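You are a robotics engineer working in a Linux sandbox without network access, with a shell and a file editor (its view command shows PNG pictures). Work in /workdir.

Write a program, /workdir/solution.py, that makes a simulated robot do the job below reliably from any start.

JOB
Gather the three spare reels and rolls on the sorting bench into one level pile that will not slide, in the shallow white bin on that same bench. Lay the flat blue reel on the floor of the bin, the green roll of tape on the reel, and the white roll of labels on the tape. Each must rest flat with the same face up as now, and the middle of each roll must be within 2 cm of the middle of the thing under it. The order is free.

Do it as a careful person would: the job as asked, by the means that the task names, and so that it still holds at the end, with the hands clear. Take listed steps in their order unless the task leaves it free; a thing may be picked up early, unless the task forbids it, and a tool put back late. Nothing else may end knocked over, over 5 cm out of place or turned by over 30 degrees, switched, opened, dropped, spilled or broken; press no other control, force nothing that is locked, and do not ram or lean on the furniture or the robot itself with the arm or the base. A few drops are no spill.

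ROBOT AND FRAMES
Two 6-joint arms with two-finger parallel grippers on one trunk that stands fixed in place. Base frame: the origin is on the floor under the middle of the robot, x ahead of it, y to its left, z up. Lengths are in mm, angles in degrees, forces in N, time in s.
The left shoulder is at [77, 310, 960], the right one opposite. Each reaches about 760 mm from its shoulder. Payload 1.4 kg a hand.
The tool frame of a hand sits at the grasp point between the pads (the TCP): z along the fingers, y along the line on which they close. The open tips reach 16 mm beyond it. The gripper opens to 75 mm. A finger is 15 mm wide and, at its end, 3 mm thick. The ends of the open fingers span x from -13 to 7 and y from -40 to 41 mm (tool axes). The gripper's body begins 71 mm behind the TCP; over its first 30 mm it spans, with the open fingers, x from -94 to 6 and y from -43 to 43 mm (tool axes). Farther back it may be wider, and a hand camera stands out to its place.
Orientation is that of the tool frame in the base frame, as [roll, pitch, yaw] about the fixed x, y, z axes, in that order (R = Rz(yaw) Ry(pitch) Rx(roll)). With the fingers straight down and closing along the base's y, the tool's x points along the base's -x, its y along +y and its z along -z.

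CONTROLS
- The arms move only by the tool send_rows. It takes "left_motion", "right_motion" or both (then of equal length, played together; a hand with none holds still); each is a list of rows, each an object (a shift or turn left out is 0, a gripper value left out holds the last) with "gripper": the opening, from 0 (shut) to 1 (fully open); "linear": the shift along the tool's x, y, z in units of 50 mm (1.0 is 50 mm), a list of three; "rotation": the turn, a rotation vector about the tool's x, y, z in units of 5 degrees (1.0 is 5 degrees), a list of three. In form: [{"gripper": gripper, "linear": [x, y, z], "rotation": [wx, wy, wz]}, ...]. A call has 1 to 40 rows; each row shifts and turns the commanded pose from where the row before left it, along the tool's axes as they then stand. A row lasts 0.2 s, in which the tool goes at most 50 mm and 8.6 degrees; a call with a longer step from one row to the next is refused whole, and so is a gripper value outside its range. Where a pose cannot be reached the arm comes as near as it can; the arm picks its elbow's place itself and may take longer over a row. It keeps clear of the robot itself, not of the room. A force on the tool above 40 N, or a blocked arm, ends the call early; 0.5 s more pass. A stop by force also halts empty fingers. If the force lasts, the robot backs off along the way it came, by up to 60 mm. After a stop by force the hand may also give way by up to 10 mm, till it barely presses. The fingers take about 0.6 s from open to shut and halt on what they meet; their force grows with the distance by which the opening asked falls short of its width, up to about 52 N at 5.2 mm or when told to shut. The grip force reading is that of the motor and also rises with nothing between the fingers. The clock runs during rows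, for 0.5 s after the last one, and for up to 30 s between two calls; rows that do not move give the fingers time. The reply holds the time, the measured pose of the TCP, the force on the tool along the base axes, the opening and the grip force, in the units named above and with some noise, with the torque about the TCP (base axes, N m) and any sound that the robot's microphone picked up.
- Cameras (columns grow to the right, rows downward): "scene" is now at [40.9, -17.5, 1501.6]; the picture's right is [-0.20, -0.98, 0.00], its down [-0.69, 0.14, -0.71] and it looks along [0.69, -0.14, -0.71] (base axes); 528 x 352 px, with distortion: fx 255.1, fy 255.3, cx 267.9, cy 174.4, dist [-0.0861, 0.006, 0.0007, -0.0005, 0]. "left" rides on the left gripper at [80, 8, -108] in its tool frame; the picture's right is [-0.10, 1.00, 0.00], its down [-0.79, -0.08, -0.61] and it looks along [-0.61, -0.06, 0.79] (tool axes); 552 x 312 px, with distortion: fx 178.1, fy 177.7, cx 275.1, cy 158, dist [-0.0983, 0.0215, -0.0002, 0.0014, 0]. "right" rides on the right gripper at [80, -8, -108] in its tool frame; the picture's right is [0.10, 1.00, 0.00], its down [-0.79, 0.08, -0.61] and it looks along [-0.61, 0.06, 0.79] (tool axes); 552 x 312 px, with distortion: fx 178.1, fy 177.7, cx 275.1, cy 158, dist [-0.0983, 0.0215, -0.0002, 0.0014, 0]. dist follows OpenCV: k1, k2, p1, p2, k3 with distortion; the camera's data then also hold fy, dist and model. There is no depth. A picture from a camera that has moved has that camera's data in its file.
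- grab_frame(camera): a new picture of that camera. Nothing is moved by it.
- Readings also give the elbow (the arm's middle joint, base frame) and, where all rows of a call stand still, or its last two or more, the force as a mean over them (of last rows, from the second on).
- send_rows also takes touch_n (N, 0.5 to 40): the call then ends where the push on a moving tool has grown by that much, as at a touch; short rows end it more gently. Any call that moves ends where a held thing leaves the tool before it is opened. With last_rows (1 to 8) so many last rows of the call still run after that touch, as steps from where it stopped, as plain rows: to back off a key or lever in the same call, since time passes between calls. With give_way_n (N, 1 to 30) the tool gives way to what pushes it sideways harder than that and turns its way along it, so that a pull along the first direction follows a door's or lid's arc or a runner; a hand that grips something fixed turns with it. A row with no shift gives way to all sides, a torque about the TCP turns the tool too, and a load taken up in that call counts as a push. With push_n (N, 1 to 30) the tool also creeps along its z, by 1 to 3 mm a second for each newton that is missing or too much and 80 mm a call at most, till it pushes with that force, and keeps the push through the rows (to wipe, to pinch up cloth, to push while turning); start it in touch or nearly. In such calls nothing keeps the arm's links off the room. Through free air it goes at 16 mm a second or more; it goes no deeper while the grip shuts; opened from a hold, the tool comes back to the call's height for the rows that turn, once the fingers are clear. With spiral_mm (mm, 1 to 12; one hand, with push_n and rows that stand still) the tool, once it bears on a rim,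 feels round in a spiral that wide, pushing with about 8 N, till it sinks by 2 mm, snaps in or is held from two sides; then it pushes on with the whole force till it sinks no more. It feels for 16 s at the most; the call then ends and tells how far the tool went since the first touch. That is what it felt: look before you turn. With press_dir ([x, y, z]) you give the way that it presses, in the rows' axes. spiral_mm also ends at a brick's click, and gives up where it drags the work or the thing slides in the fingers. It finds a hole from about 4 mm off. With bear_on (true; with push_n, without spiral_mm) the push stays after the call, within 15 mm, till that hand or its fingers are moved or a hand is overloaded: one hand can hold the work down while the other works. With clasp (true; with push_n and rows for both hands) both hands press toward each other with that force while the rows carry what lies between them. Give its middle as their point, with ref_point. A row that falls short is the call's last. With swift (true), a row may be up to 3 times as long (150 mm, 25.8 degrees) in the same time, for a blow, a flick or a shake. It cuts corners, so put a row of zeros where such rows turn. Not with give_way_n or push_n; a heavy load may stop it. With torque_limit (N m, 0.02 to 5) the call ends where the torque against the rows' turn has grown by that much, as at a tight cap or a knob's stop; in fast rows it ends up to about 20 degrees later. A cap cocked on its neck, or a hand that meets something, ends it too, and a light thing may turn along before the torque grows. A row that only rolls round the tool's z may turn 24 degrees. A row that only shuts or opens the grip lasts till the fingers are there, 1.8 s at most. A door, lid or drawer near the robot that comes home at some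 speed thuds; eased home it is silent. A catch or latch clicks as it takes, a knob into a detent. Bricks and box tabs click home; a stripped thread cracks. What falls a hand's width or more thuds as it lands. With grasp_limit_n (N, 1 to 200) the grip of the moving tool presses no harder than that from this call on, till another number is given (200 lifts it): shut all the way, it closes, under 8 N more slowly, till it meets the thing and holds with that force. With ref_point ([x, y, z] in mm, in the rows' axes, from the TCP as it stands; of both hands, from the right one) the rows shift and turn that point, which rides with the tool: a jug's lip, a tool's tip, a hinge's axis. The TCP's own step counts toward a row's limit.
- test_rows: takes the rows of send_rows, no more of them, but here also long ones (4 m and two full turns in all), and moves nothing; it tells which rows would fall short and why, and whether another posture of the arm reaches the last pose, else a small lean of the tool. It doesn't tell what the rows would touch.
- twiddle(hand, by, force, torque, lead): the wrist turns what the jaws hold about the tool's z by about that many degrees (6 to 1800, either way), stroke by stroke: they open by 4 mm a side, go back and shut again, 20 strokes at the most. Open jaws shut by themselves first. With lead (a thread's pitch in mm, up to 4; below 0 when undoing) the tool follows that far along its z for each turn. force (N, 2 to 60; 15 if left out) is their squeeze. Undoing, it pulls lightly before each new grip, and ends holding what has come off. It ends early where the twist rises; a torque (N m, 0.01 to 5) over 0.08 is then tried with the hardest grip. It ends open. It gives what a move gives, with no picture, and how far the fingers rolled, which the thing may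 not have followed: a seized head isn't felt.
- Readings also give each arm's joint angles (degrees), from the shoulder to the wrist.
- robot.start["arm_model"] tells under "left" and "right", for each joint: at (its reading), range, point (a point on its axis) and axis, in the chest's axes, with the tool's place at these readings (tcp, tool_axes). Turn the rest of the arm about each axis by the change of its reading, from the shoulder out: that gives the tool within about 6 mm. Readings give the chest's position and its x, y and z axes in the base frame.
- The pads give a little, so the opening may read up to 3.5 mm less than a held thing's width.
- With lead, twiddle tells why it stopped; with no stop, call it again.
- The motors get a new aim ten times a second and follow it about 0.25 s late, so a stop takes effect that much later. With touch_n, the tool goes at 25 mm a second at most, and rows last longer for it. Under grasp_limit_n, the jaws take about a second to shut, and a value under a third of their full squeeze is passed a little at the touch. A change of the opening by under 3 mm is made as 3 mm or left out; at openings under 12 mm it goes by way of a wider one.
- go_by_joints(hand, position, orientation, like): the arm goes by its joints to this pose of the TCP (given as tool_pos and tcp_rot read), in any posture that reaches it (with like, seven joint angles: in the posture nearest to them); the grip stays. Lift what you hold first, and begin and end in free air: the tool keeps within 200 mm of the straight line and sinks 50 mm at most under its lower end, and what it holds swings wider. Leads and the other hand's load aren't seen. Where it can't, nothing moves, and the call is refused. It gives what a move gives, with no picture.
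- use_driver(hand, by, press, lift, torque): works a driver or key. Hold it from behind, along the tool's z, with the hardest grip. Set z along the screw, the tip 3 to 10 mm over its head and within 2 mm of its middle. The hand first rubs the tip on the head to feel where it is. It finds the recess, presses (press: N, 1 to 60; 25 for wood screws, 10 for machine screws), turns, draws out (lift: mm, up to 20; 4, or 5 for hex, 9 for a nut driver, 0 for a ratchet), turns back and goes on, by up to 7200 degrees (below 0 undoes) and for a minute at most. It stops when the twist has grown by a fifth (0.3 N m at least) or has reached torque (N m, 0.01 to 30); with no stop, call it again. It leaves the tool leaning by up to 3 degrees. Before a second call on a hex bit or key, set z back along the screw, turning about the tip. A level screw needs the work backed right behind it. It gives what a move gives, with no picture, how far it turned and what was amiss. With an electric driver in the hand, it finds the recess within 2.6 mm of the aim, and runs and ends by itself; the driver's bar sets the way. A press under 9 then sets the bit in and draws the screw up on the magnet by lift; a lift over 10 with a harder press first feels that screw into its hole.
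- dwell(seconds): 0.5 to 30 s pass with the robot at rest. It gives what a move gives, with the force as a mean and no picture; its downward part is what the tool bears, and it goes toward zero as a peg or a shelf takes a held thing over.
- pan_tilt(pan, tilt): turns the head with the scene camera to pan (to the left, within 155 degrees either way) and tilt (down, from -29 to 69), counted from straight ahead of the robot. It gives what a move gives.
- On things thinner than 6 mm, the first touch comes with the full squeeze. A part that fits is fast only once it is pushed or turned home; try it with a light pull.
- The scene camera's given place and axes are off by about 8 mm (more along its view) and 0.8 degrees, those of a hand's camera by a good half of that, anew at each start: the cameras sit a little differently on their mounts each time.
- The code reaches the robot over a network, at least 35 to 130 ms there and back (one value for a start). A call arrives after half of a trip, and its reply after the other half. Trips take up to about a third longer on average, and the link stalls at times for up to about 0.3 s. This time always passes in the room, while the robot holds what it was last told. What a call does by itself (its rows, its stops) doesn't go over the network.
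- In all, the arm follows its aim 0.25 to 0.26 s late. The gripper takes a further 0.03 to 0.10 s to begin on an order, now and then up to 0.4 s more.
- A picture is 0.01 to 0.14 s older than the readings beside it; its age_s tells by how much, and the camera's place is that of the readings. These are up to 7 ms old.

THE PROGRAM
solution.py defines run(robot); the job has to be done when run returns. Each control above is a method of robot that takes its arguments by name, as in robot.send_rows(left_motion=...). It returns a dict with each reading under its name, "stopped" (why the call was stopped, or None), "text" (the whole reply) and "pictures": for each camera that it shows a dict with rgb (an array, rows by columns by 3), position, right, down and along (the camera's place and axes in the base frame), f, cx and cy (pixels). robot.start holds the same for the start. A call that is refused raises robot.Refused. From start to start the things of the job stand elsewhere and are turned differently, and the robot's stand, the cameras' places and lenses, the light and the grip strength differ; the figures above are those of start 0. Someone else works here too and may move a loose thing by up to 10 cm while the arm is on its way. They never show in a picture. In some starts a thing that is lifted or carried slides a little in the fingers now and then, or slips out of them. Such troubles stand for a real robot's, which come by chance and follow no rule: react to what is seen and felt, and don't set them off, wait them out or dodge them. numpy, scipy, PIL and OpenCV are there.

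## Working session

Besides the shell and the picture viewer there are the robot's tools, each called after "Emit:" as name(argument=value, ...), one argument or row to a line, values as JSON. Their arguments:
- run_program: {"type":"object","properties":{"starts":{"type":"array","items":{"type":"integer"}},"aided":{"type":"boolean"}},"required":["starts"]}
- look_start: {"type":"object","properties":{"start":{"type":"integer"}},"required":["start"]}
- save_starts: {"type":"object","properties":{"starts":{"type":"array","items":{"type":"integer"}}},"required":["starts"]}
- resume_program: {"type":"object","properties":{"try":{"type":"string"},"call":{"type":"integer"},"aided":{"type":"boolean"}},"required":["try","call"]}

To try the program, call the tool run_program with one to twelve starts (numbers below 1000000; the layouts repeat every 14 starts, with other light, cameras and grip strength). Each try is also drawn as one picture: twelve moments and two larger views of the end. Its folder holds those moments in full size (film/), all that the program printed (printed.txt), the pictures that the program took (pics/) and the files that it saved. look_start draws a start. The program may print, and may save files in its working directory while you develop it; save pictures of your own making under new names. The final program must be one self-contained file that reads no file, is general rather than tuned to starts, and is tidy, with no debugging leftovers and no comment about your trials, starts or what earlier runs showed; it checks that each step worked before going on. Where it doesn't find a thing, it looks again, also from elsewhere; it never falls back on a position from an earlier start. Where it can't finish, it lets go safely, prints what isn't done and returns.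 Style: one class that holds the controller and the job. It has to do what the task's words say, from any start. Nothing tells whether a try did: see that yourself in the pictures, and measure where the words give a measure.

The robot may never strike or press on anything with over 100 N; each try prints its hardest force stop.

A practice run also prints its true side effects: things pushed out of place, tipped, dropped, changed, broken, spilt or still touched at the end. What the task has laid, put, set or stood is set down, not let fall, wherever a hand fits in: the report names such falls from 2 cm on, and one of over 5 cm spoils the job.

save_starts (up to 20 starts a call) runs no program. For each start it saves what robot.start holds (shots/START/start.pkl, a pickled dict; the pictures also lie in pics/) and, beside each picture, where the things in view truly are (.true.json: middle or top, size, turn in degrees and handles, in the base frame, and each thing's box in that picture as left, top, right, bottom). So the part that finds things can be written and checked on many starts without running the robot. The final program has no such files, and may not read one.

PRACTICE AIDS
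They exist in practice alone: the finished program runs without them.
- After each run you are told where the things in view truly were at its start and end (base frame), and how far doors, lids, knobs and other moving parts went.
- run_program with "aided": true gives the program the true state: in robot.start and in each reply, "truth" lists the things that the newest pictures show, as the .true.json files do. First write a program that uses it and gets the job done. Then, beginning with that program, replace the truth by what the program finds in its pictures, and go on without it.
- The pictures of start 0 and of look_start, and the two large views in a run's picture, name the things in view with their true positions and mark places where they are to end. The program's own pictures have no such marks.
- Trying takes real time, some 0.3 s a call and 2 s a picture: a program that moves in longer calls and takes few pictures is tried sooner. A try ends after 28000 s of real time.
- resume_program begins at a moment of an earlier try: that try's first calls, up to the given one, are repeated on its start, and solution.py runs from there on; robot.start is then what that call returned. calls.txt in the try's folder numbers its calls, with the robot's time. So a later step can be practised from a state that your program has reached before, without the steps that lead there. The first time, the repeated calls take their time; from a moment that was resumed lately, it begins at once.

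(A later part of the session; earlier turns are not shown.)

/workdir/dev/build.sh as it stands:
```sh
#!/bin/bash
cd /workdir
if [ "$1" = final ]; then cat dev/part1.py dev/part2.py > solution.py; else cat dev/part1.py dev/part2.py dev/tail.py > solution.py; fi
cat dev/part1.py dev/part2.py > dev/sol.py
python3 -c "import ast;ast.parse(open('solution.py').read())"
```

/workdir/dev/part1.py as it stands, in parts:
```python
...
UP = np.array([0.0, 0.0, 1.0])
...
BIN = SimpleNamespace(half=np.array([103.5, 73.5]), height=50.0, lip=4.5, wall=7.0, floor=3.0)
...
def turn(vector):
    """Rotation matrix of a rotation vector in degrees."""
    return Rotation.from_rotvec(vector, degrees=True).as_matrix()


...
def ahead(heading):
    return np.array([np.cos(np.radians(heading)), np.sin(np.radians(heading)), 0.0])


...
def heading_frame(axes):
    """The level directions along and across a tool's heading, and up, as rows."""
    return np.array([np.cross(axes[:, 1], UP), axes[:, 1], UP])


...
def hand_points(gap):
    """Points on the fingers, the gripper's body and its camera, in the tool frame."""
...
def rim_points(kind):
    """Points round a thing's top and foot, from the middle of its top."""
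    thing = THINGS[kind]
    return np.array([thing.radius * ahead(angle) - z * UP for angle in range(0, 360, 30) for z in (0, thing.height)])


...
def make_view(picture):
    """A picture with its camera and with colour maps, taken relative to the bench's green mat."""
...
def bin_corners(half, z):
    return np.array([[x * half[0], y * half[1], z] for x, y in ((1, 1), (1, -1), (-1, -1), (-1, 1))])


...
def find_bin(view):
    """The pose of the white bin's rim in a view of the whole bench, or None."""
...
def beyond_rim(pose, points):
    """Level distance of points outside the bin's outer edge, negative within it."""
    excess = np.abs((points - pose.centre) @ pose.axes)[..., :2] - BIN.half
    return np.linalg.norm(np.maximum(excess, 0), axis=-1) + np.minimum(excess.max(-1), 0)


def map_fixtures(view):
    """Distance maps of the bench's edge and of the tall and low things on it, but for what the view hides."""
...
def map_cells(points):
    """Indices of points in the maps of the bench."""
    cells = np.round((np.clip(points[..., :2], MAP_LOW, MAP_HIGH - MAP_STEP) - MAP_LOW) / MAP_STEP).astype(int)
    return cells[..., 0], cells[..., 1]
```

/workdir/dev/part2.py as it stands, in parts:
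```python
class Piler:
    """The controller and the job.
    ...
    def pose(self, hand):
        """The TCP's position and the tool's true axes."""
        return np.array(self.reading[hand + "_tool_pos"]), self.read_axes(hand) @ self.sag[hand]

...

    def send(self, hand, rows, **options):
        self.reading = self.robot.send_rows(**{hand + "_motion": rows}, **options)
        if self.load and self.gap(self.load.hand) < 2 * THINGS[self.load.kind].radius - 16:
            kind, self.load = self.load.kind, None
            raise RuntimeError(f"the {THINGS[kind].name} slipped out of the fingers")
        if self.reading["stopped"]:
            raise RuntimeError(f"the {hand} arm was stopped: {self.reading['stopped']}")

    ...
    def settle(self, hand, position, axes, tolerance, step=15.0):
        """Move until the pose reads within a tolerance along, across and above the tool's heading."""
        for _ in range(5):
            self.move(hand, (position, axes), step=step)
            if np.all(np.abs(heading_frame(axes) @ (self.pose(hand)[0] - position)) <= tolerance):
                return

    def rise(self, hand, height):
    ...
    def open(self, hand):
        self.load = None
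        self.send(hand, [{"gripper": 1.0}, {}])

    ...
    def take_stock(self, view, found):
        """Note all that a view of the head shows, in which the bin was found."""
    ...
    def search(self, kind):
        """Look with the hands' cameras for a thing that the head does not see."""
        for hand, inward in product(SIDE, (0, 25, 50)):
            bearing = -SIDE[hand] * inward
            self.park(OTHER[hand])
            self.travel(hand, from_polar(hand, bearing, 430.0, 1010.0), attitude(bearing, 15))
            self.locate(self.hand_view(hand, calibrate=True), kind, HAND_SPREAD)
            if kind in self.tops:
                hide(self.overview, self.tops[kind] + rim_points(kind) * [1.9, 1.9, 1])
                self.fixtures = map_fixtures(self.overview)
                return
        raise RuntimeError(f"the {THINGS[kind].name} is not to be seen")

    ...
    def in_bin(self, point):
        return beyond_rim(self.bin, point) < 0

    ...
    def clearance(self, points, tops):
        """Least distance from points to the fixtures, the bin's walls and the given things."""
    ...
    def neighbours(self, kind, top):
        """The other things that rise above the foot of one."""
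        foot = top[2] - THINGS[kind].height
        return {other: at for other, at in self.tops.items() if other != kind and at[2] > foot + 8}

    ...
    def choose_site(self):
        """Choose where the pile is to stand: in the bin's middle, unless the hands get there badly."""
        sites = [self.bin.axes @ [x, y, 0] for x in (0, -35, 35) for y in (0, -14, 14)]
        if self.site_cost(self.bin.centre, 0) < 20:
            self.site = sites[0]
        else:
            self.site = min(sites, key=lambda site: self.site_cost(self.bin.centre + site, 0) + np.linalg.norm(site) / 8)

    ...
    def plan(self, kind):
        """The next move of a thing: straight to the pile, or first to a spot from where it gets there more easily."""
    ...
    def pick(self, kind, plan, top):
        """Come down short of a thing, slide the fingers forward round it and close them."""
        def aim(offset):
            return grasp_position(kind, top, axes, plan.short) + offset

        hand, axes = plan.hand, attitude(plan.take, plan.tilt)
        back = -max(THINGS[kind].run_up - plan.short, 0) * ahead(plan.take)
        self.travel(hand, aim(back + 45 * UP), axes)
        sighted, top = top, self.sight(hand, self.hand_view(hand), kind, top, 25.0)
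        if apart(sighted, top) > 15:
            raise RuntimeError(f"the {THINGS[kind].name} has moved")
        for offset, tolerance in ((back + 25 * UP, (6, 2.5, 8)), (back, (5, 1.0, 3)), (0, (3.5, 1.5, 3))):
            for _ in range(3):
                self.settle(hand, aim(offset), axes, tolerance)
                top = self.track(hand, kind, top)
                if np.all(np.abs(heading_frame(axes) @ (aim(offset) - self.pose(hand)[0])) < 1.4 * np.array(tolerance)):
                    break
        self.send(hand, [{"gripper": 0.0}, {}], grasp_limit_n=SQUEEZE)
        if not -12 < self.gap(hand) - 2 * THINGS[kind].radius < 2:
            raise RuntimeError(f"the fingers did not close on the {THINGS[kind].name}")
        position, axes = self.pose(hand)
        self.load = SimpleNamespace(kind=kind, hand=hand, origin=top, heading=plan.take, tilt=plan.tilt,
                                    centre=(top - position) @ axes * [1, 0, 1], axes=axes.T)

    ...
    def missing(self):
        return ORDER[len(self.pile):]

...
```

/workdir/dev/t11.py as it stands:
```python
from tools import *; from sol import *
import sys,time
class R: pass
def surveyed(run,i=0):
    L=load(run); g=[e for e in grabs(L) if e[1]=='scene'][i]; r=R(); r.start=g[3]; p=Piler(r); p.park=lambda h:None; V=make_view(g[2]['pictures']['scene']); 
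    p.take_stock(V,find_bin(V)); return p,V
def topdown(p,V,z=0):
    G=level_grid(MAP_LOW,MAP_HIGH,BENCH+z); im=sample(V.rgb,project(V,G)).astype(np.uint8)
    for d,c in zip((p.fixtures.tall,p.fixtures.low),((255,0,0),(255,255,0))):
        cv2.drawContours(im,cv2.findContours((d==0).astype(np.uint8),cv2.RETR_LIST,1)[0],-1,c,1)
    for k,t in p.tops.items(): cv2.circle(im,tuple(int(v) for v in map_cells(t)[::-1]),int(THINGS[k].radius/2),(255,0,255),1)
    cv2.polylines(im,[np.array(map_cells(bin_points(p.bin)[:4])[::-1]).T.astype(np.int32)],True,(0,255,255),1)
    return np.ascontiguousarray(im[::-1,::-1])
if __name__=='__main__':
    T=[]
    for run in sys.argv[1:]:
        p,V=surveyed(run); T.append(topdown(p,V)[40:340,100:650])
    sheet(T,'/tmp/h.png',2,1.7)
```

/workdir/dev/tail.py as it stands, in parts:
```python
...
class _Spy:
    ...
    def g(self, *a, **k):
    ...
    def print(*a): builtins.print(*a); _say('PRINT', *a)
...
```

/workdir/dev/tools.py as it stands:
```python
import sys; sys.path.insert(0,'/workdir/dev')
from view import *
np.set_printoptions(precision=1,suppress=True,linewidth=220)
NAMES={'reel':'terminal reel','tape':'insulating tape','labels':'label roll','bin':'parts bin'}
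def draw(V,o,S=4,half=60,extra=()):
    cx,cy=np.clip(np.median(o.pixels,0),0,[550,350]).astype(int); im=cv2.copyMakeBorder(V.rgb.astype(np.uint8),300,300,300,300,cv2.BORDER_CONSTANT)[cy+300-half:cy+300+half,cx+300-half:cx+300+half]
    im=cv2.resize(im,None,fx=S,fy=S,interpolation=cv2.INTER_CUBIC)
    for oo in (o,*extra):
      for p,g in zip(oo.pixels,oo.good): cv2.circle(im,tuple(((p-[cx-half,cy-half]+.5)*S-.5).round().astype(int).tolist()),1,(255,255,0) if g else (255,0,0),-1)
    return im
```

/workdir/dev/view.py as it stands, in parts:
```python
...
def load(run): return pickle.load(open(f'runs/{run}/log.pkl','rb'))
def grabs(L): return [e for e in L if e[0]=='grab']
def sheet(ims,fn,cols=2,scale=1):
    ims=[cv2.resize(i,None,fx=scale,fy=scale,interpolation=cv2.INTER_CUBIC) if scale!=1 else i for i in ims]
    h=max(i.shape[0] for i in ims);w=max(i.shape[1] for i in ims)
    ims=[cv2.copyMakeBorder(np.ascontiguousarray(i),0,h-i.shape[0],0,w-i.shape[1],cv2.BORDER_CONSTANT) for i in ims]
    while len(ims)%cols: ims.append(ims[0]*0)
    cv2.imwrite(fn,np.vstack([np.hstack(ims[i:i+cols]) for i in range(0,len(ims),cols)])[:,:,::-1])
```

```bash
cd /workdir; sed -n 595,660p runs/014_start2/trace.txt | cut -c1-170; cat > dev/t23.py <<'EOF'
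from t11 import *
run=sys.argv[1]; L=load(run); G=[e for e in grabs(L) if e[1]=='scene']
last=[g for g in G if g[5]<=int(sys.argv[2])][-1]; call=int(sys.argv[3])
r=R(); r.start=last[3]; p=Piler(r); V=make_view(last[2]['pictures']['scene']); p.take_stock(V,find_bin(V))
e=[e for e in L if e[0] not in ('fit','near')][call-1]; h='left' if 'left_motion' in e[1] else 'right'; rr=e[2]
axes=Rotation.from_euler('xyz',rr[h+'_tcp_rot'],degrees=True).as_matrix(); P=np.array(rr[h+'_tool_pos'])+hand_points(75)@axes.T
im=topdown(p,V)[::-1,::-1].copy()
for nm in ('sealed motor can carton','tote box'):
    t=last[4].get(nm) or G[-1][4].get(nm)
    if not t: continue
    c=np.array(t['centre'])+bin_corners(np.array(t['size'])/2,0)@turn(t['yaw']*UP).T
    cv2.polylines(im,[np.array(map_cells(c)[::-1]).T.astype(np.int32)],True,(255,255,255),1)
for q in P: cv2.circle(im,tuple(int(v) for v in map_cells(q)[::-1]),1,(0,0,255) if q[2]>965 else (0,255,0),-1)
sheet([np.ascontiguousarray(im[::-1,::-1])[30:300,250:650]],'/tmp/h.png',1,2.4)
EOF
python3 dev/t23.py 014_start2 58 215
```

```text
approach labels
  plan labels
    => {cost=26.2 hand=right tilt=40 take=-44.4 short=0 put=17.6 top=[ 542.6 -125.3  909. ] last=True}
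  park left
    rise left 1010.0
    #195 t301.5 l 24 rows -> [ 155.4  556.9 1041.8] F [2.2 2.6 2.8] gap 75.1 0.0 
  look_from_above right labels [ 642.1 -294.1  861. ] -44.4 40
    travel right [ 608.  -260.7  961.8] R(h-44 t40.0 r0.0)
      rise right 1040.4
      #196 t306.9 r 24 rows -> [ 595.7 -256.2  969.5] F [-7.8 -3.7 -2.6] gap 75.1 0.1 
    #197 PIC 56 right reel[ 542. -116.  835.] t0 tape[ 542. -119.  855.] t0 labels[ 632. -273.  842.] t0 bin[ 542. -112.  845.] t0
    fit 75.1 q0.95 [ 3.4 -0.1 -4.6] moved [-0.6 -0.1  3.4] n [0. 0.] doubt [0.2 0.1 0.6 0. ]
    sight right view labels [ 642.1 -294.1  861. ] 45.0
      near labels q0.90 [ 634.7 -275.4  860.9] n [-0.1  0. ] doubt [0.6 0.5 0.6 0.7]
      => [ 634.5 -275.4  860.8]
    => (view, [ 634.5 -275.4  860.8])
  plan labels
    => {cost=26.2 hand=right tilt=40 take=-42.5 short=0 put=19.9 top=[ 542.6 -125.3  909. ] last=True}
  => ({cost=26.2 hand=right tilt=40 take=-42.5 short=0 put=19.9 top=[ 542.6 -125.3  909. ] last=True}, [ 634.5 -275.4  860.8])
carry labels {cost=26.2 hand=right tilt=40 take=-42.5 short=0 put=19.9 top=[ 542.6 -125.3  909. ] last=True} [ 634.5 -275.4  860.8]
  pick labels {cost=26.2 hand=right tilt=40 take=-42.5 short=0 put=19.9 top=[ 542.6 -125.3  909. ] last=True} [ 634.5 -275.4  860.8]
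    travel right [ 622.9 -264.7  901.6] R(h-43 t40.0 r0.0)
      rise right 969.5
      #198 t309.1 r 4 rows -> [ 627.1 -263.6  907.3] F [0.1 0.6 1.2] gap 75.1 0.1 
    #199 PIC 57 right reel[ 542. -116.  835.] t0 tape[ 542. -119.  855.] t0 labels[ 632. -273.  842.] t0 bin[ 542. -112.  845.] t0
    sight right view labels [ 634.5 -275.4  860.8] 25.0
      near labels q0.89 [ 635.  -277.2  861.4] n [-0.4 -0.3] doubt [0.4 0.4 0.3 0.6]
      => [ 634.7 -277.4  861.5]
    settle right [ 623.1 -266.8  882.2] R(h-43 t40.0 r0.0) (6, 2.5, 8)
      #200 t310.6 r 3 rows -> [ 620.3 -266.7  874.3] F [2.7 1.8 0.7] gap 75.1 0.0 
    track right labels [ 634.7 -277.4  861.5]
      #201 PIC 58 right reel[ 542. -116.  835.] t0 tape[ 542. -119.  855.] t0 labels[ 632. -273.  842.] t0 bin[ 542. -112.  845.] t0
      fit labels q0.83 [ 635.3 -277.7  862.8] moved [ 0.7 -0.3  1.4] n [ 0.2 -0.1] doubt [0.4 0.4 0.2 0.5]
      => [ 635.4 -277.7  862.9]
    settle right [ 623.8 -267.1  858.7] R(h-43 t40.0 r0.0) (5, 1.0, 3)
      #202 t312.0 r 3 rows -> [ 626.2 -267.   868.1] F [-0.3 -0.2  2.7] gap 75.1 0.0 
      #203 t313.0 r 2 rows -> [ 622.5 -267.6  855.1] F [-4.4 -0.2  0.3] gap 75.1 0.0 
      #204 t314.1 r 2 rows -> [ 622.6 -266.6  855.7] F [ 0.3  0.2 -0.3] gap 75.1 0.1 
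    track right labels [ 635.4 -277.7  862.9]
      #205 PIC 59 right reel[ 542. -116.  835.] t0 tape[ 542. -119.  855.] t0 labels[ 632. -273.  842.] t0 bin[ 542. -112.  845.] t0
      fit labels q0.81 [ 636.9 -277.5  863.1] moved [1.5 0.2 0.2] n [0.4 0. ] doubt [0.5 0.4 0.3 0.5]
      => [ 636.8 -277.5  863.2]
    settle right [ 625.3 -266.8  858.9] R(h-43 t40.0 r0.0) (5, 1.0, 3)
      #206 t315.3 r 2 rows -> [ 626.3 -266.7  859.7] F [-5.9 -1.7 -0.3] gap 75.1 0.0 
    track right labels [ 636.8 -277.5  863.2]
      #207 PIC 60 right reel[ 542. -116.  835.] t0 tape[ 542. -119.  855.] t0 labels[ 632. -273.  842.] t0 bin[ 542. -112.  845.] t0
      fit labels q0.83 [ 636.3 -278.   863. ] moved [-0.5 -0.6 -0.2] n [ 0.  -0.1] doubt [0.4 0.4 0.3 0.5]
      => [ 636.3 -278.   863. ]
    settle right [ 624.8 -267.4  858.8] R(h-43 t40.0 r0.0) (5, 1.0, 3)
      #208 t316.5 r 2 rows -> [ 625.1 -267.1  859.1] F [-4.5 -1.   0. ] gap 75.1 0.1 
    track right labels [ 636.3 -278.   863. ]
      #209 PIC 61 right reel[ 542. -116.  835.] t0 tape[ 542. -119.  855.] t0 labels[ 632. -273.  842.] t0 bin[ 542. -112.  845.] t0
      fit labels q0.82 [ 636.4 -278.   863. ] moved [ 0.  0. -0.] n [ 0.1 -0.1] doubt [0.4 0.4 0.3 0.5]
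      => [ 636.4 -278.   863. ]
    settle right [ 630.7 -272.8  858.8] R(h-43 t40.0 r0.0) (3.5, 1.5, 3)
      #210 t317.7 r 2 rows -> [ 626.8 -270.4  859.9] F [-8.7 -0.5 -0.5] gap 74.8 0.1 
      #211 t318.8 r 2 rows -> [ 630.8 -272.5  859.6] F [-15.1  -1.5  -0.5] gap 74.8 0.1 
    track right labels [ 636.4 -278.   863. ]
      #212 PIC 62 right reel[ 542. -116.  835.] t0 tape[ 542. -119.  855.] t0 labels[ 632. -273.  842.] t0 bin[ 542. -112.  845.] t0
      fit labels q0.82 [ 636.2 -278.   862.8] moved [-0.2 -0.  -0.2] n [ 0.1 -0.1] doubt [0.4 0.3 0.2 0.5]
      => [ 636.2 -278.   862.8]
    #213 t320.8 r 2 rows -> [ 633.7 -275.3  860.6] F [-5.8 -0.1  0.3] gap 58.1 25.1 
  HACK shift
  travel right [524.1 -60.1 972.6] R(h20 t40.4 r0.3)
    rise right 932.6
      #214 t322.5 r 5 rows -> [ 619.2 -277.3  910.3] F [ 0.2  0.1 -2.9] gap 58.1 24.7 
```

View /tmp/h.png

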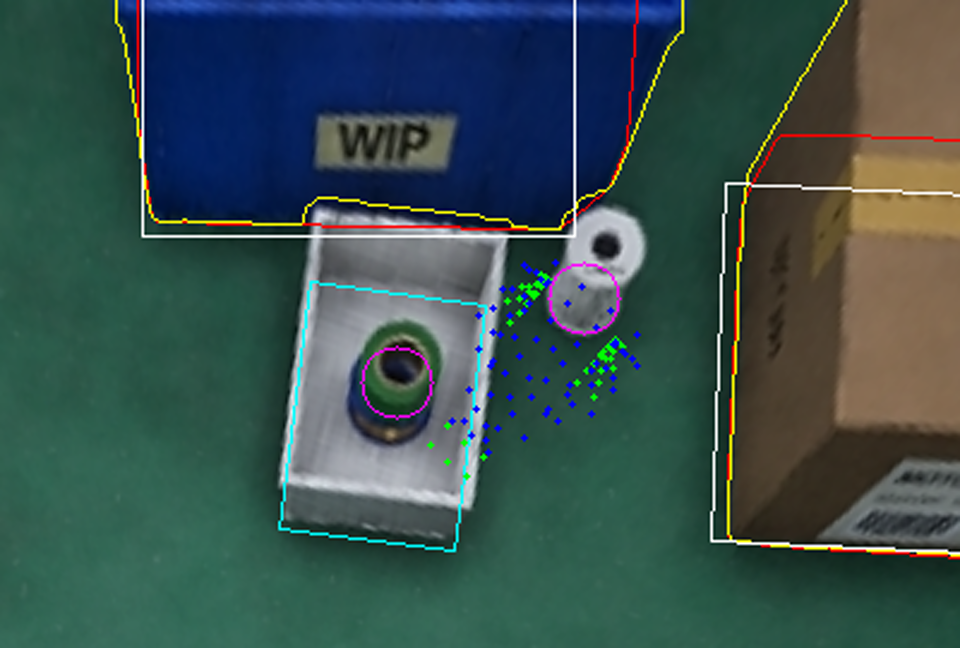

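```bash
cd /workdir; python3 - <<'EOF'
p='dev/part2.py'; s=open(p).read()
def rep(a,b):
    global s
    assert s.count(a)==1,(a,s.count(a)); s=s.replace(a,b)
rep("""                self.fixtures = map_fixtures(self.overview)
""","""                self.fixtures.low = map_fixtures(self.overview).low
""")
rep("""    def send(self, hand, rows, **options):
""","""    def bears(self, hand):
        \"\"\"Whether the hand presses down on something, by more than the joints' friction can feign.\"\"\"
        return self.reading[hand + "_contact_force"][2] > 11

    def send(self, hand, rows, **options):
""")
rep("""            if np.all(np.abs(heading_frame(axes) @ (self.pose(hand)[0] - position)) <= tolerance):
                return
""","""            if self.bears(hand) or np.all(np.abs(heading_frame(axes) @ (self.pose(hand)[0] - position)) <= tolerance):
                return
""")
rep("""                self.settle(hand, aim(offset), axes, tolerance)
                top = self.track""","""                self.settle(hand, aim(offset), axes, tolerance)
                if self.bears(hand):
                    raise RuntimeError(f"the {hand} hand has come down on something")
                top = self.track""")
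open(p,'w').write(s)
EOF
dev/build.sh; cat > dev/ends.py <<'EOF'
"""ends.py glob : the pile at the last picture of aided runs"""
from tools import *
import glob,sys
for f in sorted(sum((glob.glob(f'runs/{g}/log.pkl') for g in sys.argv[1:]),[])):
    T=[e for e in load(f.split('/')[1]) if e[0]=='grab'][-1][4]; c={k:np.array(T[v]['centre']) for k,v in NAMES.items()}
    print(f.split('/')[1],'z',[int(c[k][2]) for k in ('reel','tape','labels')],'off %.0f %.0f'%(np.hypot(*(c['tape']-c['reel'])[:2]),np.hypot(*(c['labels']-c['tape'])[:2])),'tilt',[T[NAMES[k]]['tilt'] for k in ('reel','tape','labels')])
EOF
```

```text
(no output)
```

Emit:
run_program(
  starts=[28,30,31,32,33,34,35,36,37,38,39,40],
)

```text
start 28: the program ran to its end; ended at 181 s after 152 calls; force stops 0; side effects: none; picture: runs/016_start28/film.png
truly, at the start (base frame, mm): terminal reel middle [592.0, 223.0, 831.0], turned -177.0 degrees; parts bin middle [630.0, -104.0, 845.0], turned 89.0 degrees; insulating tape middle [411.0, -25.0, 829.0], turned 152.0 degrees; label roll middle [601.0, -285.0, 842.0], turned -18.0 degrees; pinion motor middle [538.0, 446.0, 841.0], turned 158.0 degrees; pinion motor middle [542.0, 493.0, 841.0], turned 64.0 degrees; pinion motor middle [542.0, 402.0, 841.0], turned 57.0 degrees; pinion motor middle [543.0, 354.0, 841.0], turned 27.0 degrees; pinion motor middle [538.0, 309.0, 841.0], turned 166.0 degrees; pinion motor middle [588.0, 446.0, 841.0], turned 46.0 degrees; pinion motor middle [589.0, 490.0, 841.0], turned -58.0 degrees; pinion motor middle [586.0, 401.0, 841.0], turned 131.0 degrees; pinion motor middle [587.0, 355.0, 841.0], turned 96.0 degrees; pinion motor middle [589.0, 308.0, 841.0], turned 27.0 degrees; parts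 tray middle [610.0, 400.0, 828.0], turned -90.0 degrees; pinion motor middle [633.0, 448.0, 841.0], turned 117.0 degrees
truly, at the end (base frame, mm): terminal reel middle [629.0, -108.0, 835.0], turned 57.0 degrees; parts bin middle [630.0, -104.0, 845.0], turned 89.0 degrees; insulating tape middle [634.0, -106.0, 855.0], turned 133.0 degrees; label roll middle [640.0, -104.0, 887.0], turned -1.0 degrees
Trouble: the blue reel slipped out of the fingers.
The pile is in the white bin.
time 181.1 pics 37 calls 152

start 30: the program ran to its end; ended at 195 s after 154 calls; force stops 0; side effects: none; picture: runs/016_start30/film.png
truly, at the start (base frame, mm): terminal reel middle [591.0, 182.0, 831.0], turned 53.0 degrees; parts bin middle [542.0, -112.0, 845.0], turned 174.0 degrees; insulating tape middle [366.0, 207.0, 829.0], turned -92.0 degrees; label roll middle [632.0, -273.0, 842.0], turned -91.0 degrees; pinion motor middle [488.0, 309.0, 841.0], turned 166.0 degrees; pinion motor middle [493.0, 354.0, 841.0], turned 27.0 degrees; pinion motor middle [539.0, 308.0, 841.0], turned 27.0 degrees; pinion motor middle [492.0, 402.0, 841.0], turned 57.0 degrees; pinion motor middle [537.0, 355.0, 841.0], turned 96.0 degrees; pinion motor middle [582.0, 307.0, 841.0], turned -103.0 degrees; pinion motor middle [536.0, 401.0, 841.0], turned 131.0 degrees; pinion motor middle [488.0, 446.0, 841.0], turned 158.0 degrees; parts tray middle [560.0, 400.0, 828.0], turned -90.0 degrees; pinion motor middle [538.0, 446.0, 841.0], turned 46.0 degrees; pinion motor middle [628.0, 306.0, 841.0], turned -103.0 degrees; pinion motor middle [584.0, 401.0, 841.0], turned 80.0 degrees
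truly, at the end (base frame, mm): terminal reel middle [542.0, -119.0, 835.0], turned 43.0 degrees; parts bin middle [542.0, -112.0, 845.0], turned 173.0 degrees; insulating tape middle [540.0, -118.0, 855.0], turned -113.0 degrees; label roll middle [538.0, -117.0, 887.0], turned -73.0 degrees; pinion motor middle [492.0, 493.0, 841.0], turned 64.0 degrees; pinion motor middle [488.0, 446.0, 841.0], turned 158.0 degrees; pinion motor middle [492.0, 402.0, 841.0], turned 57.0 degrees; pinion motor middle [539.0, 490.0, 841.0], turned -58.0 degrees; pinion motor middle [493.0, 354.0, 841.0], turned 27.0 degrees; pinion motor middle [538.0, 446.0, 841.0], turned 46.0 degrees
Trouble: the green tape slipped out of the fingers.
The pile is in the white bin.
time 195.1 pics 38 calls 154

start 31: the program ran to its end; ended at 133 s after 112 calls; force stops 0; side effects: none; picture: runs/016_start31/film.png
truly, at the start (base frame, mm): terminal reel middle [488.0, -4.0, 831.0], turned -117.0 degrees; parts bin middle [581.0, -182.0, 845.0], turned -99.0 degrees; insulating tape middle [438.0, -113.0, 829.0], turned 101.0 degrees; label roll middle [410.0, -402.0, 842.0], turned 126.0 degrees; pinion motor middle [543.0, 304.0, 841.0], turned 27.0 degrees; pinion motor middle [538.0, 259.0, 841.0], turned 166.0 degrees; pinion motor middle [542.0, 352.0, 841.0], turned 57.0 degrees; pinion motor middle [538.0, 396.0, 841.0], turned 158.0 degrees; pinion motor middle [542.0, 443.0, 841.0], turned 64.0 degrees; pinion motor middle [587.0, 305.0, 841.0], turned 96.0 degrees; pinion motor middle [586.0, 351.0, 841.0], turned 131.0 degrees; pinion motor middle [589.0, 258.0, 841.0], turned 27.0 degrees; pinion motor middle [588.0, 396.0, 841.0], turned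 46.0 degrees; pinion motor middle [589.0, 440.0, 841.0], turned -58.0 degrees; parts tray middle [610.0, 350.0, 828.0], turned -90.0 degrees; pinion motor middle [633.0, 303.0, 841.0], turned -122.0 degrees
truly, at the end (base frame, mm): terminal reel middle [581.0, -187.0, 835.0], turned -154.0 degrees; parts bin middle [581.0, -182.0, 845.0], turned -99.0 degrees; insulating tape middle [583.0, -189.0, 855.0], turned 88.0 degrees; label roll middle [580.0, -188.0, 887.0], turned 155.0 degrees
Trouble: the blue reel is not where it was.
The pile is in the white bin.
time 133.4 pics 28 calls 112

start 32: the program ran to its end; ended at 146 s after 103 calls; force stops 0; side effects: none; picture: runs/016_start32/film.png
truly, at the start (base frame, mm): terminal reel middle [566.0, 121.0, 831.0], turned -88.0 degrees; parts bin middle [465.0, -99.0, 845.0], turned 177.0 degrees; insulating tape middle [446.0, 260.0, 829.0], turned 75.0 degrees; label roll middle [467.0, -287.0, 842.0], turned -46.0 degrees; pinion motor middle [538.0, 359.0, 841.0], turned 166.0 degrees; pinion motor middle [543.0, 404.0, 841.0], turned 27.0 degrees; pinion motor middle [589.0, 358.0, 841.0], turned 27.0 degrees; pinion motor middle [542.0, 452.0, 841.0], turned 57.0 degrees; pinion motor middle [587.0, 405.0, 841.0], turned 96.0 degrees; pinion motor middle [632.0, 357.0, 841.0], turned -103.0 degrees; pinion motor middle [586.0, 451.0, 841.0], turned 131.0 degrees
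truly, at the end (base frame, mm): terminal reel middle [466.0, -94.0, 835.0], turned -136.0 degrees; parts bin middle [465.0, -99.0, 845.0], turned 177.0 degrees; insulating tape middle [466.0, -97.0, 855.0], turned 19.0 degrees; label roll middle [463.0, -96.0, 887.0], turned -7.0 degrees; pinion motor middle [542.0, 543.0, 841.0], turned 64.0 degrees; pinion motor middle [538.0, 496.0, 841.0], turned 158.0 degrees
Trouble: the blue reel is not where it was.
The pile is in the white bin.
time 145.8 pics 26 calls 103

start 33: the program ran to its end; ended at 127 s after 98 calls; force stops 0; side effects: none; picture: runs/016_start33/film.png
truly, at the start (base frame, mm): terminal reel middle [572.0, 94.0, 831.0], turned 153.0 degrees; parts bin middle [439.0, -76.0, 845.0], turned -158.0 degrees; insulating tape middle [409.0, 255.0, 829.0], turned 109.0 degrees; label roll middle [357.0, -270.0, 842.0], turned -152.0 degrees; pinion motor middle [488.0, 359.0, 841.0], turned 166.0 degrees; pinion motor middle [539.0, 358.0, 841.0], turned 27.0 degrees; pinion motor middle [493.0, 404.0, 841.0], turned 27.0 degrees; pinion motor middle [537.0, 405.0, 841.0], turned 96.0 degrees; pinion motor middle [582.0, 357.0, 841.0], turned -103.0 degrees; pinion motor middle [492.0, 452.0, 841.0], turned 57.0 degrees; pinion motor middle [583.0, 403.0, 841.0], turned -122.0 degrees; pinion motor middle [536.0, 451.0, 841.0], turned 131.0 degrees; pinion motor middle [488.0, 496.0, 841.0], turned 158.0 degrees
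truly, at the end (base frame, mm): terminal reel middle [435.0, -72.0, 835.0], turned 129.0 degrees; parts bin middle [439.0, -76.0, 845.0], turned -158.0 degrees; insulating tape middle [436.0, -75.0, 855.0], turned 70.0 degrees; label roll middle [432.0, -76.0, 887.0], turned -127.0 degrees; pinion motor middle [492.0, 543.0, 841.0], turned 64.0 degrees; pinion motor middle [488.0, 496.0, 841.0], turned 158.0 degrees; pinion motor middle [492.0, 452.0, 841.0], turned 57.0 degrees; pinion motor middle [493.0, 404.0, 841.0], turned 27.0 degrees; pinion motor middle [539.0, 540.0, 841.0], turned -58.0 degrees; pinion motor middle [538.0, 496.0, 841.0], turned 46.0 degrees
The pile is in the white bin.
time 126.5 pics 23 calls 98

start 34: the program ran to its end; ended at 128 s after 100 calls; force stops 0; side effects: none; picture: runs/016_start34/film.png
truly, at the start (base frame, mm): terminal reel middle [554.0, 192.0, 831.0], turned -55.0 degrees; parts bin middle [512.0, -42.0, 845.0], turned 86.0 degrees; insulating tape middle [439.0, 234.0, 829.0], turned 50.0 degrees; label roll middle [501.0, -193.0, 842.0], turned -85.0 degrees; pinion motor middle [538.0, 459.0, 841.0], turned 166.0 degrees; pinion motor middle [543.0, 504.0, 841.0], turned 27.0 degrees; pinion motor middle [542.0, 552.0, 841.0], turned 57.0 degrees; pinion motor middle [538.0, 596.0, 841.0], turned 158.0 degrees; pinion motor middle [542.0, 643.0, 841.0], turned 64.0 degrees; pinion motor middle [587.0, 505.0, 841.0], turned 96.0 degrees; pinion motor middle [586.0, 551.0, 841.0], turned 131.0 degrees; pinion motor middle [589.0, 458.0, 841.0], turned 27.0 degrees; pinion motor middle [588.0, 596.0, 841.0], turned 46.0 degrees; pinion motor middle [589.0, 640.0, 841.0], turned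 -58.0 degrees; parts tray middle [610.0, 550.0, 828.0], turned -90.0 degrees; pinion motor middle [633.0, 503.0, 841.0], turned -122.0 degrees
truly, at the end (base frame, mm): terminal reel middle [510.0, -43.0, 835.0], turned -65.0 degrees; parts bin middle [512.0, -42.0, 845.0], turned 86.0 degrees; insulating tape middle [516.0, -46.0, 855.0], turned 22.0 degrees; label roll middle [511.0, -45.0, 887.0], turned 19.0 degrees; pinion motor middle [538.0, 596.0, 841.0], turned 158.0 degrees; pinion motor middle [542.0, 552.0, 841.0], turned 57.0 degrees; pinion motor middle [543.0, 504.0, 841.0], turned 27.0 degrees
The pile is in the white bin.
time 128.1 pics 23 calls 100

start 35: the program ran to its end; ended at 141 s after 112 calls; force stops 0; side effects: none; picture: runs/016_start35/film.png
truly, at the start (base frame, mm): terminal reel middle [637.0, 141.0, 831.0], turned -173.0 degrees; parts bin middle [522.0, -117.0, 845.0], turned 170.0 degrees; insulating tape middle [406.0, 42.0, 829.0], turned 91.0 degrees; label roll middle [450.0, -262.0, 842.0], turned 101.0 degrees; pinion motor middle [542.0, 452.0, 841.0], turned 57.0 degrees; pinion motor middle [538.0, 496.0, 841.0], turned 158.0 degrees; pinion motor middle [543.0, 404.0, 841.0], turned 27.0 degrees; pinion motor middle [538.0, 359.0, 841.0], turned 166.0 degrees; pinion motor middle [542.0, 543.0, 841.0], turned 64.0 degrees; pinion motor middle [586.0, 451.0, 841.0], turned 131.0 degrees; pinion motor middle [587.0, 405.0, 841.0], turned 96.0 degrees; pinion motor middle [588.0, 496.0, 841.0], turned 46.0 degrees; pinion motor middle [589.0, 358.0, 841.0], turned 27.0 degrees; pinion motor middle [589.0, 540.0, 841.0], turned -58.0 degrees; parts tray middle [610.0, 450.0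, 828.0], turned -90.0 degrees; pinion motor middle [634.0, 451.0, 841.0], turned 80.0 degrees
truly, at the end (base frame, mm): terminal reel middle [519.0, -120.0, 835.0], turned -169.0 degrees; parts bin middle [522.0, -117.0, 845.0], turned 170.0 degrees; insulating tape middle [515.0, -120.0, 855.0], turned 98.0 degrees; label roll middle [510.0, -122.0, 887.0], turned 117.0 degrees; pinion motor middle [542.0, 543.0, 841.0], turned 64.0 degrees; pinion motor middle [538.0, 496.0, 841.0], turned 158.0 degrees; pinion motor middle [542.0, 452.0, 841.0], turned 57.0 degrees
Trouble: the blue reel has moved.
The pile is in the white bin.
time 140.7 pics 31 calls 112

start 36: the program ran to its end; ended at 124 s after 100 calls; force stops 0; side effects: none; picture: runs/016_start36/film.png
truly, at the start (base frame, mm): terminal reel middle [531.0, 89.0, 831.0], turned -37.0 degrees; parts bin middle [465.0, -74.0, 845.0], turned -159.0 degrees; insulating tape middle [366.0, 188.0, 829.0], turned -10.0 degrees; label roll middle [536.0, -320.0, 842.0], turned 144.0 degrees; pinion motor middle [438.0, 259.0, 841.0], turned 166.0 degrees; pinion motor middle [443.0, 304.0, 841.0], turned 27.0 degrees; pinion motor middle [489.0, 258.0, 841.0], turned 27.0 degrees; pinion motor middle [487.0, 305.0, 841.0], turned 96.0 degrees; pinion motor middle [442.0, 352.0, 841.0], turned 57.0 degrees; pinion motor middle [532.0, 257.0, 841.0], turned -103.0 degrees; pinion motor middle [486.0, 351.0, 841.0], turned 131.0 degrees; pinion motor middle [533.0, 303.0, 841.0], turned -122.0 degrees; pinion motor middle [438.0, 396.0, 841.0], turned 158.0 degrees; pinion motor middle [578.0, 256.0, 841.0], turned -103.0 degrees; parts tray middle [510.0, 350.0, 828.0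], turned -90.0 degrees; pinion motor middle [534.0, 351.0, 841.0], turned 80.0 degrees
truly, at the end (base frame, mm): terminal reel middle [465.0, -68.0, 835.0], turned -54.0 degrees; parts bin middle [465.0, -74.0, 845.0], turned -159.0 degrees; insulating tape middle [466.0, -71.0, 855.0], turned -33.0 degrees; label roll middle [464.0, -71.0, 887.0], turned 146.0 degrees; pinion motor middle [442.0, 443.0, 841.0], turned 64.0 degrees; pinion motor middle [438.0, 396.0, 841.0], turned 158.0 degrees; sealed motor can carton middle [530.0, -650.0, 885.0], turned -92.0 degrees; pinion motor middle [489.0, 440.0, 841.0], turned -58.0 degrees; pinion motor middle [442.0, 352.0, 841.0], turned 57.0 degrees; pinion motor middle [488.0, 396.0, 841.0], turned 46.0 degrees; pinion motor middle [443.0, 304.0, 841.0], turned 27.0 degrees
The pile is in the white bin.
time 124.1 pics 24 calls 100

start 37: the program ran to its end; ended at 127 s after 103 calls; force stops 0; side effects: none; picture: runs/016_start37/film.png
truly, at the start (base frame, mm): terminal reel middle [542.0, 120.0, 831.0], turned 22.0 degrees; parts bin middle [540.0, -163.0, 845.0], turned -84.0 degrees; insulating tape middle [500.0, 6.0, 829.0], turned -11.0 degrees; label roll middle [396.0, -167.0, 842.0], turned 93.0 degrees; pinion motor middle [538.0, 309.0, 841.0], turned 166.0 degrees; pinion motor middle [543.0, 354.0, 841.0], turned 27.0 degrees; pinion motor middle [589.0, 308.0, 841.0], turned 27.0 degrees; pinion motor middle [542.0, 402.0, 841.0], turned 57.0 degrees
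truly, at the end (base frame, mm): terminal reel middle [540.0, -171.0, 835.0], turned 11.0 degrees; parts bin middle [540.0, -163.0, 845.0], turned -84.0 degrees; insulating tape middle [539.0, -173.0, 855.0], turned 0.0 degrees; label roll middle [535.0, -174.0, 887.0], turned 89.0 degrees; pinion motor middle [542.0, 493.0, 841.0], turned 64.0 degrees; pinion motor middle [538.0, 446.0, 841.0], turned 158.0 degrees
Trouble: the blue reel is not where it was.
The pile is in the white bin.
time 126.8 pics 26 calls 103

start 38: the program ran to its end; ended at 130 s after 105 calls; force stops 0; side effects: none; picture: runs/016_start38/film.png
truly, at the start (base frame, mm): terminal reel middle [479.0, 254.0, 831.0], turned -173.0 degrees; parts bin middle [410.0, 36.0, 845.0], turned -91.0 degrees; insulating tape middle [361.0, 254.0, 829.0], turned 153.0 degrees; label roll middle [519.0, -236.0, 842.0], turned 119.0 degrees; pinion motor middle [488.0, 359.0, 841.0], turned 166.0 degrees; pinion motor middle [493.0, 404.0, 841.0], turned 27.0 degrees; pinion motor middle [539.0, 358.0, 841.0], turned 27.0 degrees; pinion motor middle [492.0, 452.0, 841.0], turned 57.0 degrees; pinion motor middle [537.0, 405.0, 841.0], turned 96.0 degrees; pinion motor middle [582.0, 357.0, 841.0], turned -103.0 degrees; pinion motor middle [536.0, 451.0, 841.0], turned 131.0 degrees; pinion motor middle [488.0, 496.0, 841.0], turned 158.0 degrees; pinion motor middle [583.0, 403.0, 841.0], turned -122.0 degrees; parts tray middle [560.0, 450.0, 828.0], turned -90.0 degrees; pinion motor middle [628.0, 356.0, 841.0], turned -103.0 degrees; pinion motor middle [538.0, 496.0, 841.0], turned 46.0 degrees
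truly, at the end (base frame, mm): terminal reel middle [408.0, 37.0, 835.0], turned 177.0 degrees; parts bin middle [410.0, 36.0, 845.0], turned -91.0 degrees; insulating tape middle [408.0, 39.0, 855.0], turned 127.0 degrees; label roll middle [404.0, 38.0, 887.0], turned 156.0 degrees; pinion motor middle [488.0, 496.0, 841.0], turned 158.0 degrees; pinion motor middle [492.0, 543.0, 841.0], turned 64.0 degrees; pinion motor middle [492.0, 452.0, 841.0], turned 57.0 degrees; pinion motor middle [493.0, 404.0, 841.0], turned 27.0 degrees; pinion motor middle [488.0, 359.0, 841.0], turned 166.0 degrees; pinion motor middle [539.0, 540.0, 841.0], turned -58.0 degrees; pinion motor middle [538.0, 496.0, 841.0], turned 46.0 degrees; pinion motor middle [536.0, 451.0, 841.0], turned 131.0 degrees; pinion motor middle [537.0, 405.0, 841.0], turned 96.0 degrees; sealed motor can carton middle [580.0, -550.0, 885.0], turned -92.0 degrees
Trouble: the blue reel is not where it was.
The pile is in the white bin.
time 129.8 pics 26 calls 105

start 39: the program ran to its end; ended at 127 s after 98 calls; force stops 0; side effects: none; picture: runs/016_start39/film.png
truly, at the start (base frame, mm): terminal reel middle [606.0, 63.0, 831.0], turned 139.0 degrees; parts bin middle [444.0, -121.0, 845.0], turned -18.0 degrees; insulating tape middle [382.0, 40.0, 829.0], turned -158.0 degrees; label roll middle [624.0, -333.0, 842.0], turned 59.0 degrees; pinion motor middle [488.0, 446.0, 841.0], turned 158.0 degrees; pinion motor middle [492.0, 402.0, 841.0], turned 57.0 degrees; pinion motor middle [492.0, 493.0, 841.0], turned 64.0 degrees; pinion motor middle [493.0, 354.0, 841.0], turned 27.0 degrees; pinion motor middle [488.0, 309.0, 841.0], turned 166.0 degrees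; pinion motor middle [538.0, 446.0, 841.0], turned 46.0 degrees; pinion motor middle [536.0, 401.0, 841.0], turned 131.0 degrees; pinion motor middle [539.0, 490.0, 841.0], turned -58.0 degrees; pinion motor middle [537.0, 355.0, 841.0], turned 96.0 degrees; pinion motor middle [539.0, 308.0, 841.0], turned 27.0 degrees; parts tray middle [560.0, 400.0, 828.0], turned -90.0 degrees; pinion motor middle [583.0, 448.0, 841.0], turned 117.0 degrees
truly, at the end (base frame, mm): terminal reel middle [443.0, -116.0, 835.0], turned 69.0 degrees; parts bin middle [444.0, -121.0, 845.0], turned -18.0 degrees; insulating tape middle [442.0, -118.0, 855.0], turned 163.0 degrees; label roll middle [443.0, -118.0, 887.0], turned 132.0 degrees; pinion motor middle [492.0, 493.0, 841.0], turned 64.0 degrees; pinion motor middle [488.0, 446.0, 841.0], turned 158.0 degrees; pinion motor middle [492.0, 402.0, 841.0], turned 57.0 degrees; pinion motor middle [539.0, 490.0, 841.0], turned -58.0 degrees; pinion motor middle [493.0, 354.0, 841.0], turned 27.0 degrees; pinion motor middle [538.0, 446.0, 841.0], turned 46.0 degrees
The pile is in the white bin.
time 127.0 pics 24 calls 98

start 40: the program ran to its end; ended at 150 s after 113 calls; force stops 0; side effects: none; picture: runs/016_start40/film.png
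truly, at the start (base frame, mm): terminal reel middle [637.0, 158.0, 831.0], turned 85.0 degrees; parts bin middle [486.0, -83.0, 845.0], turned -90.0 degrees; insulating tape middle [422.0, 179.0, 829.0], turned -129.0 degrees; label roll middle [396.0, -345.0, 842.0], turned 166.0 degrees; pinion motor middle [538.0, 446.0, 841.0], turned 158.0 degrees; pinion motor middle [542.0, 493.0, 841.0], turned 64.0 degrees; pinion motor middle [542.0, 402.0, 841.0], turned 57.0 degrees; pinion motor middle [543.0, 354.0, 841.0], turned 27.0 degrees; pinion motor middle [538.0, 309.0, 841.0], turned 166.0 degrees; pinion motor middle [588.0, 446.0, 841.0], turned 46.0 degrees; pinion motor middle [589.0, 490.0, 841.0], turned -58.0 degrees; pinion motor middle [586.0, 401.0, 841.0], turned 131.0 degrees; pinion motor middle [587.0, 355.0, 841.0], turned 96.0 degrees; parts tray middle [610.0, 400.0, 828.0], turned -90.0 degrees; pinion motor middle [589.0, 308.0, 841.0], turned 27.0 degrees; pinion motor middle [632.0, 491.0, 841.0], turned -145.0 degrees
truly, at the end (base frame, mm): terminal reel middle [480.0, -86.0, 835.0], turned 93.0 degrees; parts bin middle [486.0, -83.0, 845.0], turned -90.0 degrees; insulating tape middle [484.0, -84.0, 855.0], turned -143.0 degrees; label roll middle [481.0, -86.0, 887.0], turned -160.0 degrees; pinion motor middle [542.0, 493.0, 841.0], turned 64.0 degrees
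Trouble: the green tape is not where it was.
The pile is in the white bin.
time 150.3 pics 28 calls 113
```

```bash
cd /workdir; python3 dev/brief.py '016*' | cut -c1-260; ls runs | grep -E "^01[0236]" | tr '\n' ' '; cat > dev/mc.py <<'EOF'
from t11 import *
import copy,glob,collections
rng=np.random.default_rng(int(sys.argv[1])); N=int(sys.argv[2])
runs={}
for d in sorted(glob.glob('runs/01[0-36]_*')):
    runs[int(d.split('start')[1])%14]=d.split('/')[1]
for lay,run in sorted(runs.items()):
    p0,V=surveyed(run); out=[]
    for n in range(N):
        p=copy.copy(p0); p.tops={k:v.copy() for k,v in p0.tops.items()}; p.pile=[]; p.bin=copy.copy(p0.bin)
        what=rng.choice(['reel','tape','labels','bin'])
        for _ in range(200):
            d=rng.uniform(50,100)*ahead(rng.uniform(0,360))
            if what=='bin':
                p.bin.centre=p0.bin.centre+d
                edge=np.vstack([p.bin.centre+bin_corners(BIN.half*[a,b],-45)@p.bin.axes.T for a in (0,.5,1) for b in (0,.5,1)])
                ok=p.fixtures.low[map_cells(edge)].min()>10 and p.fixtures.tall[map_cells(edge)].min()>10 and p.fixtures.edge[map_cells(edge)].min()>10 and all(beyond_rim(p.bin,t)>45 for t in p.tops.values())
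            else:
                t=p.tops[what]=p0.tops[what]+d
                ok=p.fixtures.edge[map_cells(t)]>45 and not p.in_bin(t) and p.clearance(t+rim_points(what),p.neighbours(what,t))>10
            if ok: break
        else: continue
        pos=(p.bin.centre if what=='bin' else p.tops[what]).copy(); worst=0; err=None
        for step in range(10):
            if not p.missing(): break
            k=p.missing()[0]
            if not p.pile: p.choose_site()
            try: pl=p.plan(k)
            except RuntimeError: err='no plan '+k; break
            worst=max(worst,pl.cost); p.tops[k]=pl.top
            if getattr(pl,'last',False): p.pile.append(k)
        else: err='loops'
        out.append((err,worst))
        if err: print('  ',lay,what,pos[:2],'orig',(p0.bin.centre if what=='bin' else p0.tops[what])[:2],err,flush=True)
    print(lay,'n',len(out),'fail',sum(e is not None for e,_ in out),'worst',sorted(round(w) for _,w in out)[-3:],flush=True)
EOF
(timeout 560 python3 dev/mc.py 1 10 > /tmp/mc1.txt 2>&1 &  timeout 560 python3 dev/mc.py 2 10 > /tmp/mc2.txt 2>&1; wait); cat /tmp/mc1.txt /tmp/mc2.txt
```

```text
28 Rl25 c19 n8 | !blue reel slipped out of fingers. | Rl35 c22 n27 | Rr40 c9 n20 [+nan +nan h+2] a2/2 | Tr40 c8 n21 [+nan +nan h+3] a2/2 | Lr40 c9 n22 [+nan +nan h+2] a2/2
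30 Rl20 c10 n20 | Rr20 c3 n21 [+nan +nan h-1] a2/2 | Tr30 c7 n8 | !green tape slipped out of fingers. | Tr25 c4 n26 [+nan +nan h+2] a2/2 | Lr30 c4 n23 [+nan +nan h-1] a2/2
31 Rr25 c3 n1 | !blue reel is not where it was. | Rr35 c6 n27 [+nan +nan h+2] a2/2 | Tr25 c3 n23 [+nan +nan h+3] a2/2 | Lr30 c4 n20 [+nan +nan h-0] a2/2
32 Rl30 c6 n1 | !blue reel is not where it was. | Rl30 c6 n20 [+nan +nan h-0] a2/2 | Tl30 c4 n20 [+nan +nan h+3] a2/2 | Lr35 c6 n21 [+nan +nan h+1] a2/2
33 Rl25 c3 n22 [+nan +nan h-1] a2/2 | Tl25 c3 n22 [+nan +nan h+2] a2/2 | Lr15 c1 n20 [+nan +nan h+1] a2/2
34 Rl30 c5 n22 [+nan +nan h+1] a2/2 | Tl30 c4 n22 [+nan +nan h+2] a2/2 | Lr25 c20 n22 [+nan +nan h+1] a2/2
35 Rl30 c17 n1 | !blue reel has moved. | Rl45 c21 n21 [+nan +nan h-1] a2/2 | Tr15 c2 n22 [+nan +nan h+3] a2/2 | Lr15 c1 n20 [+nan +nan h+1] a2/2
36 Rl35 c7 n23 [+nan +nan h-0] a2/2 | Tl30 c4 n20 [+nan +nan h+2] a2/2 | Lr20 c3 n22 [+nan +nan h+0] a2/2
37 Rl15 c7 n1 | !blue reel is not where it was. | Rr30 c4 n21 [+nan +nan h+1] a2/2 | Tr20 c4 n22 [+nan +nan h+2] a2/2 | Lr15 c1 n20 [+nan +nan h+1] a2/2
38 Rl15 c1 n1 | !blue reel is not where it was. | Rl15 c1 n21 [+nan +nan h-1] a2/2 | Tl15 c1 n21 [+nan +nan h+3] a2/2 | Lr25 c3 n22 [+nan +nan h+1] a2/2
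39 Rl35 c9 n21 [+nan +nan h+1] a2/2 | Tr15 c1 n23 [+nan +nan h+2] a2/2 | Lr35 c10 n19 [+nan +nan h+8] a2/2
40 Rl35 c7 n21 [+nan +nan h+2] a2/2 | Tr30 c5 n1 | !green tape is not where it was. | Tr25 c3 n25 [+nan +nan h-0] a2/2 | Lr15 c1 n21 [+nan +nan h-0] a2/2
010_start1 010_start13 010_start15 010_start27 012_start14 012_start15 012_start16 012_start17 012_start18 012_start29 012_start41 012_start43 013_start19 013_start20 013_start21 013_start22 013_start23 013_start24 013_start25 013_start26 016_start28 016_start30 016_start31 016_start32 016_start33 016_start34 016_start35 016_start36 016_start37 016_start38 016_start39 016_start40 0 n 10 fail 0 worst [18, 18, 19]
1 n 10 fail 0 worst [23, 24, 30]
2 n 10 fail 0 worst [12, 15, 20]
3 n 10 fail 0 worst [3, 5, 6]
4 n 10 fail 0 worst [12, 14, 16]
5 n 10 fail 0 worst [8, 9, 13]
6 n 10 fail 0 worst [20, 20, 20]
7 n 10 fail 0 worst [22, 22, 22]
8 n 10 fail 0 worst [7, 7, 10]
9 n 10 fail 0 worst [11, 11, 12]
10 n 10 fail 0 worst [3, 6, 17]
11 n 10 fail 0 worst [14, 14, 16]
12 n 10 fail 0 worst [16, 20, 24]
   13 bin [693.8 -25.5] orig [659.1 -64.2] no plan reel
13 n 10 fail 1 worst [23, 32, 34]
0 n 10 fail 0 worst [18, 19, 19]
1 n 10 fail 0 worst [22, 23, 23]
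2 n 10 fail 0 worst [12, 16, 18]
3 n 10 fail 0 worst [6, 6, 12]
4 n 10 fail 0 worst [10, 12, 14]
5 n 10 fail 0 worst [9, 15, 32]
6 n 10 fail 0 worst [20, 20, 20]
7 n 10 fail 0 worst [22, 22, 23]
8 n 10 fail 0 worst [10, 15, 22]
9 n 10 fail 0 worst [9, 10, 12]
10 n 10 fail 0 worst [3, 3, 6]
11 n 10 fail 0 worst [17, 18, 18]
12 n 10 fail 0 worst [12, 13, 16]
   13 bin [688.2 -19.6] orig [659.1 -64.2] no plan reel
13 n 10 fail 1 worst [23, 23, 23]
```

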